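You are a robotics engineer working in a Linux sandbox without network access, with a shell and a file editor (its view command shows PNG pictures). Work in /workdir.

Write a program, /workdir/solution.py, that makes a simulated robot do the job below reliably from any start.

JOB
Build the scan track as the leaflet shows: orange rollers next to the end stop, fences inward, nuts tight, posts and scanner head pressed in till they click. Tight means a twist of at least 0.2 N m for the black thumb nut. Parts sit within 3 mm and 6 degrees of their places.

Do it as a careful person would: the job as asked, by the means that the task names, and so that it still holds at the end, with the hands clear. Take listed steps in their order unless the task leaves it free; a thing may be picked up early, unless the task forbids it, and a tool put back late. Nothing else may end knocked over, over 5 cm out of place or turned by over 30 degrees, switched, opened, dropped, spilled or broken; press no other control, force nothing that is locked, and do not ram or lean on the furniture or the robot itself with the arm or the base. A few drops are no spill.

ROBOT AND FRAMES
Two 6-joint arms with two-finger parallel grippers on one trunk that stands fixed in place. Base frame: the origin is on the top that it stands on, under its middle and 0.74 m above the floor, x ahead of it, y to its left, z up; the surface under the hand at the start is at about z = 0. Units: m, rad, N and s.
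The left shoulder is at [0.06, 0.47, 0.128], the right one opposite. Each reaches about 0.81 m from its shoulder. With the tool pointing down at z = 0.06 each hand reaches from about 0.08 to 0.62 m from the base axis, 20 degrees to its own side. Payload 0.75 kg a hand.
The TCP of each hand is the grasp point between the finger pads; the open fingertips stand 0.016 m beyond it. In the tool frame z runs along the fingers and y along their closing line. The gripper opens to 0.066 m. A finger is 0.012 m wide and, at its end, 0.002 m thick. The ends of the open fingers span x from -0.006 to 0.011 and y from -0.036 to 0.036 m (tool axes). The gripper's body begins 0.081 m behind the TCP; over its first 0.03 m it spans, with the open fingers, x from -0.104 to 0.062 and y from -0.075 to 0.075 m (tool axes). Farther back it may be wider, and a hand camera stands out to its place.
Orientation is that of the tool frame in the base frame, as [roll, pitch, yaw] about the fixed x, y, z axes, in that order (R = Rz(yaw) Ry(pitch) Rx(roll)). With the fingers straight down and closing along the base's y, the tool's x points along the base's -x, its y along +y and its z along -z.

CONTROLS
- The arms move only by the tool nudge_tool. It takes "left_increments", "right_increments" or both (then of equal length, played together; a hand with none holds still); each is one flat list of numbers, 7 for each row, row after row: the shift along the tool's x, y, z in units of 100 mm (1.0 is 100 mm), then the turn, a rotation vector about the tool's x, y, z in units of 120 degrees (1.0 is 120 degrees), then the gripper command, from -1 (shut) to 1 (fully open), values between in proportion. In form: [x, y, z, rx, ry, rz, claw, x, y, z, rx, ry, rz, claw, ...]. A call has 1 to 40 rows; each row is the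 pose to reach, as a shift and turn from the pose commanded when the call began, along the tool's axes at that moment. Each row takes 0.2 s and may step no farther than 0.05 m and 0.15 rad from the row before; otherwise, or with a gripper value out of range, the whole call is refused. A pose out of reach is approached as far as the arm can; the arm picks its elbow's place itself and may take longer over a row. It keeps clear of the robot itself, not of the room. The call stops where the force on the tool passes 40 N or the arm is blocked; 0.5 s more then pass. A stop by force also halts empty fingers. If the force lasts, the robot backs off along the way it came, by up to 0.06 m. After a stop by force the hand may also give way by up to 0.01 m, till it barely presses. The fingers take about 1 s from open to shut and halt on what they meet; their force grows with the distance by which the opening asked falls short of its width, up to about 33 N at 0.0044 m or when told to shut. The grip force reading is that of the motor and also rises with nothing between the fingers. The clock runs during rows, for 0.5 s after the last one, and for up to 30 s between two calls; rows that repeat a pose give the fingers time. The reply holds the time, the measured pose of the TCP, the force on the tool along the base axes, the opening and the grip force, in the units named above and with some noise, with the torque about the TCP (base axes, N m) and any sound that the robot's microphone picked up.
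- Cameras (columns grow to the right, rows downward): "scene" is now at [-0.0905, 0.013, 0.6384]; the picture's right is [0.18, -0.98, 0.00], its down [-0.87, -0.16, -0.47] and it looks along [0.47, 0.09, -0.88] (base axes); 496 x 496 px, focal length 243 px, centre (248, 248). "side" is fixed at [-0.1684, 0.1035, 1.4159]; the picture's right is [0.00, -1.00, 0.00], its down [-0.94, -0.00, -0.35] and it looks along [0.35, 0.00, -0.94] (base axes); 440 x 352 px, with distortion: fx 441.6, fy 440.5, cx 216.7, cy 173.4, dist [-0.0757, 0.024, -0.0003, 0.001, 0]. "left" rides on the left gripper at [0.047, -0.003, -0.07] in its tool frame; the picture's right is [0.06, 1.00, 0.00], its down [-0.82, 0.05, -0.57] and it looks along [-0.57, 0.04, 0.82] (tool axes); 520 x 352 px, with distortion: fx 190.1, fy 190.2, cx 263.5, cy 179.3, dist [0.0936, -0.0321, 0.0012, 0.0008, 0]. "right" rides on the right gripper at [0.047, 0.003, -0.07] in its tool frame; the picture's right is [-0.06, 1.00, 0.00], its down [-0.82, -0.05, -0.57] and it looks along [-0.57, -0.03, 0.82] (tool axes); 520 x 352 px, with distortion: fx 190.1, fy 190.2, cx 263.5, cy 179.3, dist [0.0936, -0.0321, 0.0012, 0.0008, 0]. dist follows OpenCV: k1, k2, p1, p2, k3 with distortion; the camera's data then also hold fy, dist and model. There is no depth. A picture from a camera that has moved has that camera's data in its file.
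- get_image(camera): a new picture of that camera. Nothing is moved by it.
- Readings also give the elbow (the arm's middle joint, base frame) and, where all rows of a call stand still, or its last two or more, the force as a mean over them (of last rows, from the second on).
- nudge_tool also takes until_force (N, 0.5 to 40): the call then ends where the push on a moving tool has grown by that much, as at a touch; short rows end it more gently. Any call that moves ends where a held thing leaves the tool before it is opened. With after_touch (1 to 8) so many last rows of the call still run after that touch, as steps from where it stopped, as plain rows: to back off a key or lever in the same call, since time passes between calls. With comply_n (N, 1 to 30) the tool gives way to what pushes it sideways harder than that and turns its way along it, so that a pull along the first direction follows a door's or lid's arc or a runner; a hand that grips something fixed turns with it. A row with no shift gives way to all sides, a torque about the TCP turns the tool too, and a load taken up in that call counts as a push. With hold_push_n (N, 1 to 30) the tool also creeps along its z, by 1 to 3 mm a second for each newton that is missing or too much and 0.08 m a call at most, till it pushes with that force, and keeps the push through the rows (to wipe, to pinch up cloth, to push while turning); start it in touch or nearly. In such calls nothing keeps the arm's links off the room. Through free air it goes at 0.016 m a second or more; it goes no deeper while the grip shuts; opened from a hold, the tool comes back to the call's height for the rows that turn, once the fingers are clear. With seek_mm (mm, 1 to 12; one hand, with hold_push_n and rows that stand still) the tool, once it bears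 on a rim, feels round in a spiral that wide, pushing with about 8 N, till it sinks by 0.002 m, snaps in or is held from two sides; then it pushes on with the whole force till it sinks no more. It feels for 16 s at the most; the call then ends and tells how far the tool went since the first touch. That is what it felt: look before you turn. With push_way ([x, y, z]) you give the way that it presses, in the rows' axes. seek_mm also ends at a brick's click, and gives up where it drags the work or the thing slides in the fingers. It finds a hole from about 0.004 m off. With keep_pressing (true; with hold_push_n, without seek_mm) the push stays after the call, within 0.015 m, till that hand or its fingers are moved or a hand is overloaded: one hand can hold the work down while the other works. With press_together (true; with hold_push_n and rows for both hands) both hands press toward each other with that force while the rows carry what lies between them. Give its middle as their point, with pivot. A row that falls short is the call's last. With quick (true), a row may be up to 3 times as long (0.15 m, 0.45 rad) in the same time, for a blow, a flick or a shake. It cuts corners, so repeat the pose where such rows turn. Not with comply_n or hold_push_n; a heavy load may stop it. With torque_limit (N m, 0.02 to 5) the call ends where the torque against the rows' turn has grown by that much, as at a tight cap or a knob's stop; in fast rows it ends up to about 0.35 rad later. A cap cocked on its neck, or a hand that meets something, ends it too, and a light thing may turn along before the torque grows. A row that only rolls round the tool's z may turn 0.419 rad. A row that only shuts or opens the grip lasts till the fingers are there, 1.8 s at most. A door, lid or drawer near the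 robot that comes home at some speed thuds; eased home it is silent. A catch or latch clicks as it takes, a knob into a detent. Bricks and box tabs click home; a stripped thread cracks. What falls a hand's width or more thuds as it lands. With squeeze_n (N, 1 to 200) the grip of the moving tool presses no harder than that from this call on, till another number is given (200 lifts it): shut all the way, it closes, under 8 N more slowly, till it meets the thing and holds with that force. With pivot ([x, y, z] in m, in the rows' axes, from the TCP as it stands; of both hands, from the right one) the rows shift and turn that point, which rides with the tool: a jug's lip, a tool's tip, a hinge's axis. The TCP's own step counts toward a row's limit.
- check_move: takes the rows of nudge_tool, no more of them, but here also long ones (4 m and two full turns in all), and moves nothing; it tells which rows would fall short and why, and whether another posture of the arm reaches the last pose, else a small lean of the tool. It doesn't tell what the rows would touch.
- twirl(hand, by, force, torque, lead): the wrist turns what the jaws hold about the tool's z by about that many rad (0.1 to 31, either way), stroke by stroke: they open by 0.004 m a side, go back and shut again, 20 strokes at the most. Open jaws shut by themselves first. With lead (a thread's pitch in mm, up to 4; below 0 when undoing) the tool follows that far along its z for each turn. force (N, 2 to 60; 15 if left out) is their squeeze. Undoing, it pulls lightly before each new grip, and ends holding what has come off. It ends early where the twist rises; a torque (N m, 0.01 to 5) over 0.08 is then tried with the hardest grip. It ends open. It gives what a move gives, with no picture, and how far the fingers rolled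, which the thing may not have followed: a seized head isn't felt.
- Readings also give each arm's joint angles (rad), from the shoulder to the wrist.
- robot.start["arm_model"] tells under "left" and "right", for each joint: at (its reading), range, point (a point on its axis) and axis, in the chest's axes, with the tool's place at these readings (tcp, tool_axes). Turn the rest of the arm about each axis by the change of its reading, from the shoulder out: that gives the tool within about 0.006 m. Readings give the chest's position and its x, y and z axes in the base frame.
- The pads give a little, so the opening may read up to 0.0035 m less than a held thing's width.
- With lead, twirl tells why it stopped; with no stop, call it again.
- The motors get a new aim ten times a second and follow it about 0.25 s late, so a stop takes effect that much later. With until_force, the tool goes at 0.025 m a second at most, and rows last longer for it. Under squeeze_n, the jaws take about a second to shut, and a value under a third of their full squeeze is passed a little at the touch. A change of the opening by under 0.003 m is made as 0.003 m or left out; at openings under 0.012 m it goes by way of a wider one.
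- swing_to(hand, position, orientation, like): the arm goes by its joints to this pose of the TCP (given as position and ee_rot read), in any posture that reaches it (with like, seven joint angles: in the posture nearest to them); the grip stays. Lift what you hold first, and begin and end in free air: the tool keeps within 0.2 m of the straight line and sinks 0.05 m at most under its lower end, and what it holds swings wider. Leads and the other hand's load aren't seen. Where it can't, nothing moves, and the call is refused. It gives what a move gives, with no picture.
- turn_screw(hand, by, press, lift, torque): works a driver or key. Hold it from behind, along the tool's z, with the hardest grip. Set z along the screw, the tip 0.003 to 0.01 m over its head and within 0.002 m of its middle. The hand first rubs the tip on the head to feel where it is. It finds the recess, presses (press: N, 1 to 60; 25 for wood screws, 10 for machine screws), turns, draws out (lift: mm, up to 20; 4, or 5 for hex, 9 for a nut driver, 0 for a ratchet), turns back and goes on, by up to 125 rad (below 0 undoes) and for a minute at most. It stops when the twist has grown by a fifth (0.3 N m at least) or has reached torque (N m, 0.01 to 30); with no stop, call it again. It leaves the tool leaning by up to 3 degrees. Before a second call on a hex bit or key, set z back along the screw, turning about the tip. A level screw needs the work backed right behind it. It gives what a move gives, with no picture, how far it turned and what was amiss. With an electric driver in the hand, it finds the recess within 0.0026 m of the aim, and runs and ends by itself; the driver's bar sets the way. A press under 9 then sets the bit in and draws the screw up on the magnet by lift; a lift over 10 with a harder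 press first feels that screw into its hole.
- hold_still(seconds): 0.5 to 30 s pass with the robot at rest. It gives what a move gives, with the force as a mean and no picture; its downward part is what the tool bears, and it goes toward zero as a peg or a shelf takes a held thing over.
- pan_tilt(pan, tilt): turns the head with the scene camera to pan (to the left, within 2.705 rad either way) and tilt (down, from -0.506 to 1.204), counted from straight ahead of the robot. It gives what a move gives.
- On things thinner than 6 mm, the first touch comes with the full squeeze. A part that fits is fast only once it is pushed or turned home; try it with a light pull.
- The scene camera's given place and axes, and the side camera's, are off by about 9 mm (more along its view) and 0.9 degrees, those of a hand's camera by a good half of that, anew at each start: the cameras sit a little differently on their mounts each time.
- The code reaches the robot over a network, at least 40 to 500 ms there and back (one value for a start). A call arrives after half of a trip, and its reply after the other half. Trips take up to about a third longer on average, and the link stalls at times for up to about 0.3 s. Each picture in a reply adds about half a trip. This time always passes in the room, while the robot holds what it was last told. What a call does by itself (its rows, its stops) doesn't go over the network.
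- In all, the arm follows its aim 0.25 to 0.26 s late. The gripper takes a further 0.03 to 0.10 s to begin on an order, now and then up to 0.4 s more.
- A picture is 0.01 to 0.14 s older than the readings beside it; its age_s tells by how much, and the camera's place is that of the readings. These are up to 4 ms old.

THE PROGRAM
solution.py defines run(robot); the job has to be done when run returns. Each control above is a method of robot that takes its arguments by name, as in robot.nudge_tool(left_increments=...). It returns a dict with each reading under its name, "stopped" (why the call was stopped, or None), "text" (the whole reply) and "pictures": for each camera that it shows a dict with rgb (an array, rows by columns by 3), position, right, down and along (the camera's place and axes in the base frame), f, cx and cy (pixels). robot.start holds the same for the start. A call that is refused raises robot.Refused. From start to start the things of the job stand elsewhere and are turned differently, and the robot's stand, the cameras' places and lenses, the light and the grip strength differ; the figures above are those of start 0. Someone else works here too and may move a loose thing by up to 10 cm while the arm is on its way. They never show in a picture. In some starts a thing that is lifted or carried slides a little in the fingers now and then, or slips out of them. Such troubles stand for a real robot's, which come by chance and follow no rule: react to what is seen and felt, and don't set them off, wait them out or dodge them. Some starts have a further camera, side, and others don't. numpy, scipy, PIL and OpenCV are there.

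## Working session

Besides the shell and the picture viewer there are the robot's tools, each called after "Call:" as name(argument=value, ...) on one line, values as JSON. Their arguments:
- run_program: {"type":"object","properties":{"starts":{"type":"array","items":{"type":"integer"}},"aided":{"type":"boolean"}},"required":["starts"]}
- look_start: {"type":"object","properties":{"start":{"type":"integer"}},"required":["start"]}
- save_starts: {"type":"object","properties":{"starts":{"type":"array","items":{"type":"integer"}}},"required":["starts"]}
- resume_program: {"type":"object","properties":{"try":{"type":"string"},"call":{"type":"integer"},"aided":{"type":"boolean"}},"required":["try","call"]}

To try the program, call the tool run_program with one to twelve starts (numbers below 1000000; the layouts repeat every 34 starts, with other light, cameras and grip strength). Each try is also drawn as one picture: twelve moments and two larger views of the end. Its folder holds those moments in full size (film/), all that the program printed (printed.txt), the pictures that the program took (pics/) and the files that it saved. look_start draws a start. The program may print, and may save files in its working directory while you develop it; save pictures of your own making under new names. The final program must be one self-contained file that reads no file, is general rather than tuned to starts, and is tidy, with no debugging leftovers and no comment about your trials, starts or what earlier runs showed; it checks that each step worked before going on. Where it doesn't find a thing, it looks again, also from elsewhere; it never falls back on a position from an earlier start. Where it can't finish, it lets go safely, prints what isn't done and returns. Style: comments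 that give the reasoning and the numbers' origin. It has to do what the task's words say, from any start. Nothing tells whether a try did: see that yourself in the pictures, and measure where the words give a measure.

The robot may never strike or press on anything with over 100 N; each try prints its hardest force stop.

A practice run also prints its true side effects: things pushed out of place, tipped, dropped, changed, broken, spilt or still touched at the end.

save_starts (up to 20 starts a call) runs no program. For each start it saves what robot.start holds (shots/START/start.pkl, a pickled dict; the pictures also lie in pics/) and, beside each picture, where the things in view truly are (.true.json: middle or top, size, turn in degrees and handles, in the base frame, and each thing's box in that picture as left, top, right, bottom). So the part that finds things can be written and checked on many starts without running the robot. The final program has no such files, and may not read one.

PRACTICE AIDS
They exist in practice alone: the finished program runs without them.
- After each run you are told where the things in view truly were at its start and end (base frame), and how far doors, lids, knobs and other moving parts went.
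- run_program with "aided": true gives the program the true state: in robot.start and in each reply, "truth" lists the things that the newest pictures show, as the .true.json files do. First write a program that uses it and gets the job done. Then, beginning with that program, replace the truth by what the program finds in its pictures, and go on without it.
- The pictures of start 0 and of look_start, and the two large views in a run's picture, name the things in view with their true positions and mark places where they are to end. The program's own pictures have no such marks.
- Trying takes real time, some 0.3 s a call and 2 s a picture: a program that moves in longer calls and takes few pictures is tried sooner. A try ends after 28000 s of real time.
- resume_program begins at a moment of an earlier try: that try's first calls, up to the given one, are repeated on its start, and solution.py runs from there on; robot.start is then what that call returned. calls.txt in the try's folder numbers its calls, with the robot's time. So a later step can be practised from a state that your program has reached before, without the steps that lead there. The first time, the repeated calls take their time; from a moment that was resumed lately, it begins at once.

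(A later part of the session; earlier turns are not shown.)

View /workdir/view/a.png

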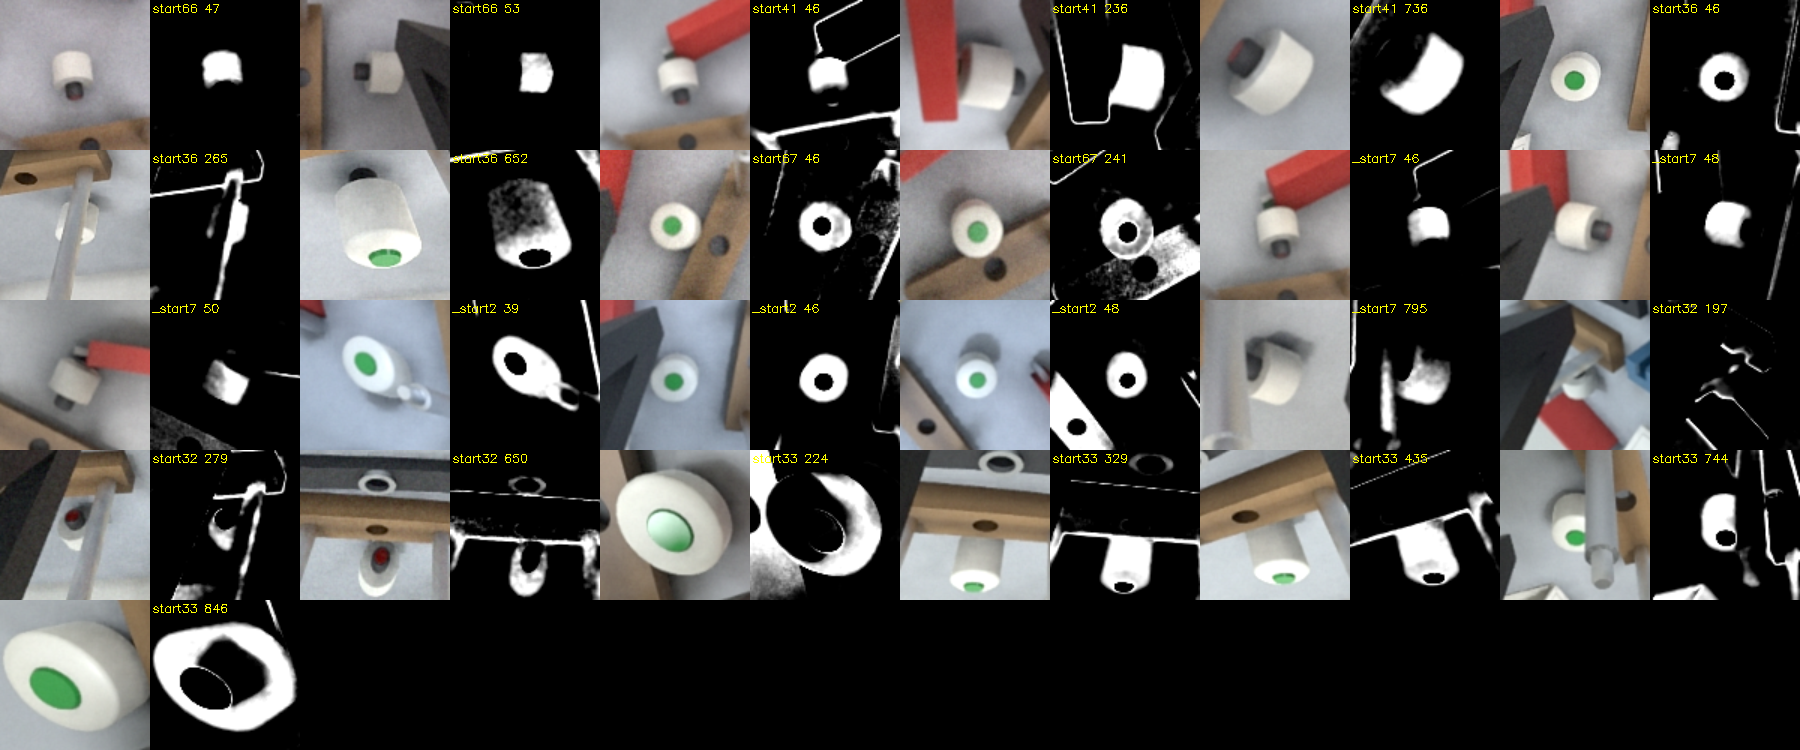

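```bash
cd /workdir && wc -l src/*.py && ls dev tools runs | head -150
```

```text
   100 src/00_geometry.py
   234 src/10_arm.py
   371 src/20_vision.py
   285 src/30_kit.py
   239 src/40_bench.py
   158 src/45_plan.py
   200 src/50_survey.py
   395 src/60_job.py
   130 src/90_dev.py
  2112 total
dev:
C5.pkl
Ts.pkl
Ts2.pkl
base0.py
cal.pkl
col.py
e_cal.py
e_late.py
e_nut.py
e_post.py
e_prep.py
e_self.py
e_tight.py
exp8.py
f1.py
f2.py
fr1.py
fr2.py
fr3.py
h.py
k1.py
k2.py
k3.py
k4.py
k5.py
k6.py
kin0.py
lay.py
m1.py
m2.py
m3.py
t1.py
t2.py
t3.py
t4.py
t5.py
t5b.py
t_body.py
t_c.py
t_carrier.py
t_cases.py
t_det.py
t_end.py
t_end2.py
t_gamma.py
t_gap.py
t_head.py
t_head2.py
t_head3.py
t_head4.py
t_head5.py
t_heard.py
t_held.py
t_held2.py
t_lag.py
t_lead.py
t_lie.py
t_lie2.py
t_nut.py
t_plan.py
t_post.py
t_rail.py
t_roll.py
t_roll2.py
t_shape.py
t_shape2.py
t_stand0.py
t_thr.py
t_tight.py
t_tries.py
t_zero.py
vis0.py

runs:
003_start0
004_start0
005_start0
006_start16
006_start5
006_start8
007_start0
008_start0
009_start0
009_start19
009_start2
009_start23
010_start0
010_start2
011_start0
011_start5
011_start8
012_start8
013_start0
013_start5
013_start8
014_start0
014_start5
014_start8
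015_start0
015_start2
015_start5
015_start8
016_start8
017_start1
017_start10
017_start26
017_start3
017_start31
017_start50
017_start53
017_start9
018_start12
018_start14
018_start24
018_start27
018_start30
018_start32
018_start33
018_start35
018_start4
018_start65
018_start7
018_start87
019_start0
020_start2
020_start27
020_start7
021_start34
021_start36
021_start41
021_start46
021_start58
021_start6
021_start61
021_start66
021_start67
021_start69
021_start84
021_start99

tools:
calls.py
crop.py
dbg.py
lg.sh
mont.py
raw.py
sub.py
up.py
```

```bash
cd /workdir && cat src/00_geometry.py src/10_arm.py
```

```text
"""Builds the scan track in the leaflet's order.

The arms' readings are some degrees off, while the parts have about a millimetre of play. So both
arms are first calibrated on pictures of the track frame. Each part is then found by its colour,
measured by fitting its edges in a close picture, measured again in the fingers, lowered into its
seat in small felt steps, and checked in one more picture.

Lengths are in mm and angles in rad; a pose is a 4x4 matrix, or a stack of them.
"""
import copy
import itertools
import re

import cv2
import numpy as np
from scipy.optimize import least_squares
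from scipy.spatial import ConvexHull
from scipy.spatial.transform import Rotation

X, Y, Z = 0, 1, 2
DEG = np.pi / 180
UP = np.array([0.0, 0.0, 1.0])


class Trouble(Exception):
    """A step that did not work out."""


# ---------------------------------------------------------------------------------- geometry

def turn(axis, angle):
    angle = np.asarray(angle, float)
    pose = np.tile(np.eye(4), angle.shape + (1, 1))
    i, j = (axis + 1) % 3, (axis + 2) % 3
    pose[..., i, i] = pose[..., j, j] = np.cos(angle)
    pose[..., j, i] = np.sin(angle)
    pose[..., i, j] = -np.sin(angle)
    return pose


def shift(x=0.0, y=0.0, z=0.0):
    x, y, z = np.broadcast_arrays(x, y, z)
    pose = np.tile(np.eye(4), x.shape + (1, 1))
    pose[..., :3, 3] = np.stack([x, y, z], -1)
    return pose


def invert(pose):
    return np.linalg.inv(pose)


def apply(pose, points):
    return points @ np.swapaxes(pose[..., :3, :3], -1, -2) + pose[..., None, :3, 3]


def from_step(step):
    """The pose of a step: a shift and a rotation vector, six numbers."""
    step = np.asarray(step, float)
    pose = shift(step[..., 0], step[..., 1], step[..., 2])
    pose[..., :3, :3] = Rotation.from_rotvec(step[..., 3:]).as_matrix()
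    return pose


def step_between(start, end):
    """The step from one pose to another, along the axes of the first."""
    pose = invert(start) @ end
    return np.concatenate([pose[..., :3, 3], Rotation.from_matrix(pose[..., :3, :3]).as_rotvec()], -1)


def norm(vectors):
    return np.linalg.norm(vectors, axis=-1)


def apart(first, second):
    return norm(first[..., :3, 3] - second[..., :3, 3])


def raised(pose, height):
    return shift(z=height) @ pose


def doubt(pose, side, height, yaw, tilt):
    """Covariance of a step from the pose, given deviations about the room's axes (mm, degrees)."""
    axes = np.kron(np.eye(2), pose[:3, :3].T)
    return axes @ np.diag(np.square([side, side, height, tilt * DEG, tilt * DEG, yaw * DEG])) @ axes.T


def lattice(*axes):
    return np.array(list(itertools.product(*axes)), float)


def spread(low, high, pitch):
    """Evenly spaced values from low to high, no more than about a pitch apart."""
    count = int(round((high - low) / pitch)) + 1
    return np.linspace(low, high, count) if count > 1 else np.array([(low + high) / 2])


CUBE = lattice(*[(-1, 1)] * 3)
# The tool with its fingers down, closing along y; the hand's camera is on the tool's +x side.
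DOWN = turn(Y, np.pi)


# -------------------------------------------------------------------------------------- arms

# The chain of the arm model in the start readings: each joint's offset from the last, and its axis.
CHAIN = (((0, 0, 0), Z), ((0, 0, 0), Y), ((59.55, 0, 300), Y), ((0, 0, 300), Z), ((0, 0, 0), Y), ((0, 0, 0), Z))
WRIST_TO_TCP = 199.7
UPPER_ARM, FOREARM = np.hypot(59.55, 300), 300.0
STRAIGHT_ELBOW = np.arctan2(59.55, 300)
# Inside the joints' ranges, and off the two singular postures (straight elbow, straight wrist).
LOWEST_JOINTS = np.array([-2.2, -1.2, STRAIGHT_ELBOW + 0.24, -1.7, 0.3, -2.9])
HIGHEST_JOINTS = np.array([2.2, 1.17, 2.75, 1.7, 2.14, 2.9])
OPEN = 66.0
STIFFNESS = np.array([43, 265, 227, 10, 90, 10])       # N m/rad: each joint's torque against its lag, as measured
# How far an arm differs from its model, as deviations: joint zeros, the foot's shift and tilt,
# and the camera's seat. They follow from the errors that the robot's description states.
ARM_DOUBT = np.array([3 * DEG] * 6 + [5.0] * 3 + [0.5 * DEG] * 2 + [5.0] * 3 + [0.4 * DEG] * 3)
# How far the aim must lead each joint to move it backward or forward, against friction and sag:
# first guesses from the stated sag, and how far every fine move may refine them.
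FIRST_LEAD = np.array([[-0.3, -1.3, -1.1, -0.3, -0.2, -0.3], [0.3, -0.2, -0.1, 0.3, 0.2, 0.3]]) * DEG
LEAD_RANGE = np.array([0.5, 1.3, 0.9, 0.5, 0.5, 0.5]) * DEG
CONTACT = 6.0           # N; joint friction alone reads up to about 4


def link_poses(foot, joints):
    """The pose after each joint, and last that of the tool."""
    poses = [foot]
    for index, (offset, axis) in enumerate(CHAIN):
        poses.append(poses[-1] @ shift(*offset) @ turn(axis, joints[..., index]))
    return poses[1:] + [poses[-1] @ shift(z=WRIST_TO_TCP)]


def solve_joints(foot, tool):
    """The joints for a tool pose, elbow up. Out of reach, the elbow comes out straight."""
    axes = np.tensordot(invert(foot)[:3], tool, (1, -2))       # the tool's axes and place, seen from the foot
    wrist = axes[..., 3] - WRIST_TO_TCP * axes[..., 2]
    waist, out, up = np.arctan2(wrist[1], wrist[0]), np.hypot(wrist[0], wrist[1]), wrist[2]
    bend = np.arccos(np.clip((out ** 2 + up ** 2 - UPPER_ARM ** 2 - FOREARM ** 2) / (2 * UPPER_ARM * FOREARM), -1, 1))
    lean = np.arctan2(out, up) - np.arctan2(FOREARM * np.sin(bend), UPPER_ARM + FOREARM * np.cos(bend))
    # Undo the waist's turn and the forearm's slope; what is left is the wrist's.
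    cos, sin = np.cos(waist)[..., None], np.sin(waist)[..., None]
    ahead, y = cos * axes[0] + sin * axes[1], cos * axes[1] - sin * axes[0]
    cos, sin = np.cos(lean + bend)[..., None], np.sin(lean + bend)[..., None]
    x, z = cos * ahead - sin * axes[2], sin * ahead + cos * axes[2]
    return np.stack([waist, lean - STRAIGHT_ELBOW, bend + STRAIGHT_ELBOW, np.arctan2(y[..., 2], x[..., 2]),
                     np.arccos(np.clip(z[..., 2], -1, 1)), np.arctan2(z[..., 1], -z[..., 0])], -1)


def camera_pose(data):
    left, _, right = np.linalg.svd(np.array([data["right"], data["down"], data["along"]]).T)
    pose = shift(*(1000 * np.array(data["position"])))
    pose[:3, :3] = left @ right
    return pose


class Arm:
    """One arm. "Joints" are always as the motors read them; "tool" and "camera" are true poses."""

    def __init__(self, robot, hand):
        self.robot, self.hand = robot, hand
        self.side = 1 if hand == "left" else -1
        chest = np.array(robot.start["chest position"])
        self.foot = shift(*(1000 * (chest + robot.start["arm_model"][hand]["point"][1])))
        self.error = np.zeros(len(ARM_DOUBT))
        self.clicks = 0                     # how many were heard in this step while this arm moved
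        self.read(robot.start)
        self.mount = invert(self.read_pose) @ camera_pose(robot.start["pictures"][hand])
        self.aim = self.joints.copy()       # the commanded joints, from which rows are counted
        self.aim_known, self.stopped = False, None
        self.opening = OPEN                 # the commanded opening
        self.lead = FIRST_LEAD.copy()
        # Waist turned outward and hand high: clear of the work, the other arm and the head's view.
        self.parking = np.array([0.3 * self.side, -0.2, 1.75, 0.0, 1.6, 0.0])

    def read(self, reply):
        self.reply = reply
        self.clicks += len(re.findall("heard:.*(snap|click)", reply.get("text", "")))
        self.read_pose = shift(*(1000 * np.array(reply[self.hand + "_position"])))
        self.read_pose[:3, :3] = Rotation.from_euler("xyz", reply[self.hand + "_ee_rot"]).as_matrix()
        self.joints = solve_joints(self.foot, self.read_pose)
        self.gap = 1000 * reply[self.hand + "_finger_gap"]
        self.force = np.array(reply.get(self.hand + "_mean force", reply[self.hand + "_contact_force"]))
        self.twist = -np.dot(reply[self.hand + "_torque"], self.read_pose[:3, Z])       # N m against a forward roll

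    def true_foot(self, error):
        return self.foot @ from_step(np.r_[error[6:11], 0])

    def links(self, joints, error=None):
        error = self.error if error is None else error
        return link_poses(self.true_foot(error), joints + error[:6])

    def tool(self, joints=None):
        return self.links(self.joints if joints is None else joints)[-1]

    @property
    def pose(self):
        return self.tool()

    def camera(self, joints=None, error=None):
        error = self.error if error is None else error
        return self.links(self.joints if joints is None else joints, error)[-1] @ self.mount @ from_step(error[11:])

    def solve(self, tool):
        """The joints that put the tool at a pose, and whether they are allowed."""
        true = solve_joints(self.true_foot(self.error), tool)
        joints = true - self.error[:6]
        allowed = ((joints >= LOWEST_JOINTS) & (joints <= HIGHEST_JOINTS)).all(-1)
        return joints, allowed & (true[..., 2] > STRAIGHT_ELBOW + 0.1)

    def solve_leaning(self, tool):
        """The joints for the TCP's place, with the tool leant toward the shoulder as far as need be."""
        way = tool[:3, 3] - self.foot[:3, 3]
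        pivot = shift(*tool[:3, 3]) @ turn(Z, np.arctan2(way[1], way[0]))
        joints, allowed = self.solve(pivot @ turn(Y, -np.arange(60) * DEG) @ invert(pivot) @ tool)
        return joints[allowed.argmax()] if allowed.any() else None

    def own_room(self, joints):
        """The robot stops the fingers' slide 103 mm from a point 105 mm over the arm's foot; how far off that is."""
        point = apply(invert(link_poses(self.foot, joints)[-1]), np.r_[self.foot[:2, 3], 105][None])[..., 0, :]
        return norm(np.maximum(np.abs(point - [0, 0, -96]) - [35, 75, 15], 0)) - 103

    def jacobian(self):
        poses = self.links(self.joints)
        axes = np.array([pose[:3, axis] for pose, (_, axis) in zip(poses, CHAIN)])
        levers = poses[-1][:3, 3] - np.array([pose[:3, 3] for pose in poses[:-1]])
        return np.hstack([np.cross(axes, levers), axes]).T

    def play(self, aims, rest=1, pace=1.0, **options):
        """Command the joints through these aims and rest there for some rows; False if it was stopped."""
        rows = []
        for start, end in zip([self.aim] + list(aims), aims):
            for count in itertools.count(1):
                joints = np.linspace(start, end, count + 1)
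                tools = link_poses(self.foot, joints)[-1]
                steps = step_between(tools[:-1], tools[1:])
                # A row may step 50 mm and 0.15 rad.
                if norm(steps[:, :3]).max() < 47 * pace and norm(steps[:, 3:]).max() < 0.145 * pace:
                    break
            rows.extend(joints[1:])
        rows.extend([rows[-1]] * rest)
        for first in range(0, len(rows), 40):
            joints = np.array([self.aim] + rows[first:first + 40])
            tools = link_poses(self.foot, joints)[-1]
            steps = step_between(tools[0], tools[1:]) / np.repeat([100, 120 * DEG], 3)
            increments = np.c_[steps, np.full(len(steps), 2 * self.opening / OPEN - 1)]
            if not self.nudge(increments, joints[-1], **options):
                return False
        return True

    def nudge(self, rows, aim, **options):
        try:
            self.read(self.robot.nudge_tool(**{self.hand + "_increments": rows.ravel().tolist()}, **options))
        except self.robot.Refused as refusal:
            raise Trouble(f"a move of the {self.hand} arm was refused: {refusal}") from None
        self.aim = aim
        self.stopped = self.reply["stopped"] or ("out of reach" if "out of reach" in self.reply["text"] else None)
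        if self.stopped:
            self.aim, self.aim_known = self.joints.copy(), False     # the command now lies about where the tool is
        return not self.stopped

    def roll(self, wrist, step=0.41, **options):
        """Turn only the last joint, to this angle; False if it was stopped. Such a row may turn 0.419 rad."""
        angle = wrist - self.aim[5]
        rows = np.zeros((min(int(abs(angle) / step) + 2, 40), 7))
        rows[:, 5] = np.minimum(np.arange(1, len(rows) + 1) / (len(rows) - 1), 1) * angle / (120 * DEG)
        rows[:, 6] = 2 * self.opening / OPEN - 1
        return self.nudge(rows, np.r_[self.aim[:5], wrist], **options)

    def press(self, newtons, aside=(0, 0)):
        """Bear down harder by this much, and aim aside. Each joint winds up by its share, so that the force is upright."""
        jacobian = self.jacobian()
        steer = np.linalg.solve(jacobian, np.r_[aside, 0, 0, 0, 0])
        return self.play([self.aim + steer - newtons * jacobian[Z] / 1000 / STIFFNESS], rest=2)

    def relax(self):
        self.play([self.joints + self.lead.mean(0)])

    def fix_aim(self):
        """In free air, make the commanded pose known again: only swing_to takes an absolute one."""
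        if not self.aim_known:
            aim = np.clip(self.joints + self.lead.mean(0), LOWEST_JOINTS, HIGHEST_JOINTS)
            tool = link_poses(self.foot, aim)[-1]
            like = np.insert(aim * [-self.side, 1, 1, -self.side, 1, -self.side], 2, 0)
            try:
                self.read(self.robot.swing_to(
                    hand=self.hand, position=(tool[:3, 3] / 1000).tolist(),
                    orientation=Rotation.from_matrix(tool[:3, :3]).as_euler("xyz").tolist(), like=like.tolist()))
            except self.robot.Refused:
                return
            self.aim, self.aim_known = aim, not self.reply["stopped"]

    def sweep(self, path, pace):
        """A coarse move through free air."""
        # Each corner is given twice, or the arm would cut it.
        if not self.play(np.repeat(path, 2, 0) + self.lead.mean(0), 0, pace):
            raise Trouble(f"the {self.hand} arm was stopped on its way: {self.stopped}")

    def glide(self, tool, learn=True, rest=1, **options):
        """A fine, straight move. The aim leads each joint by its friction; False if it was stopped."""
        start = self.tool()
        way = step_between(start, tool)
        count = int(max(norm(way[:3]) / 12, norm(way[3:]) / 0.05)) + 1
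        path, _ = self.solve(start @ from_step(np.linspace(0, 1, count + 1)[1:, None] * way))
        if np.abs(path[-1] - self.joints).max() > 1.0 or apart(self.tool(path[-1]), tool) > 3:
            raise Trouble(f"the {self.hand} arm cannot reach on in a straight line")
        travel = path[-1] - self.joints
        forward, each = (travel > 0).astype(int), np.arange(6)
        moving = np.abs(travel) > 0.06 * DEG      # less than this the motors do not resolve
        lead = np.where(moving, self.lead[forward, each], np.clip(self.aim - self.joints, *self.lead))
        if not self.play(list(path + lead), rest, **options):
            return False
        if learn and self.force[Z] < CONTACT:       # a hand that bears on something tells nothing of friction
            short = np.clip(np.where(moving, path[-1] - self.joints, 0), -DEG, DEG)
            self.lead[forward, each] += 0.7 * short
            self.lead[1 - forward, each] += 0.3 * short
            self.lead = np.clip(np.sort(self.lead, 0), FIRST_LEAD - LEAD_RANGE, FIRST_LEAD + LEAD_RANGE)
        return True

    def settle(self, tool, points=np.zeros((1, 3)), within=0.8, tries=4):
        """Glide to a pose until some points on the tool are over their places, or it is stopped; gives the worst miss."""
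        for _ in range(tries):
            self.glide(tool)
            miss = max(apply(self.tool(), points) - apply(tool, points), key=lambda each: norm(each[:2]))
            if self.stopped or (norm(miss[:2]) < within and abs(miss[Z]) < 2 * within):
                break
        return miss

    def set_fingers(self, opening):
        self.opening = float(np.clip(opening, 0, OPEN))
        return self.play([self.aim])

    def grips(self, width):
        """Whether the fingers are shut on something of this width. The pads give by up to 3.5 mm."""
        return self.opening == 0 and -4.5 < self.gap - width < 1.5
```

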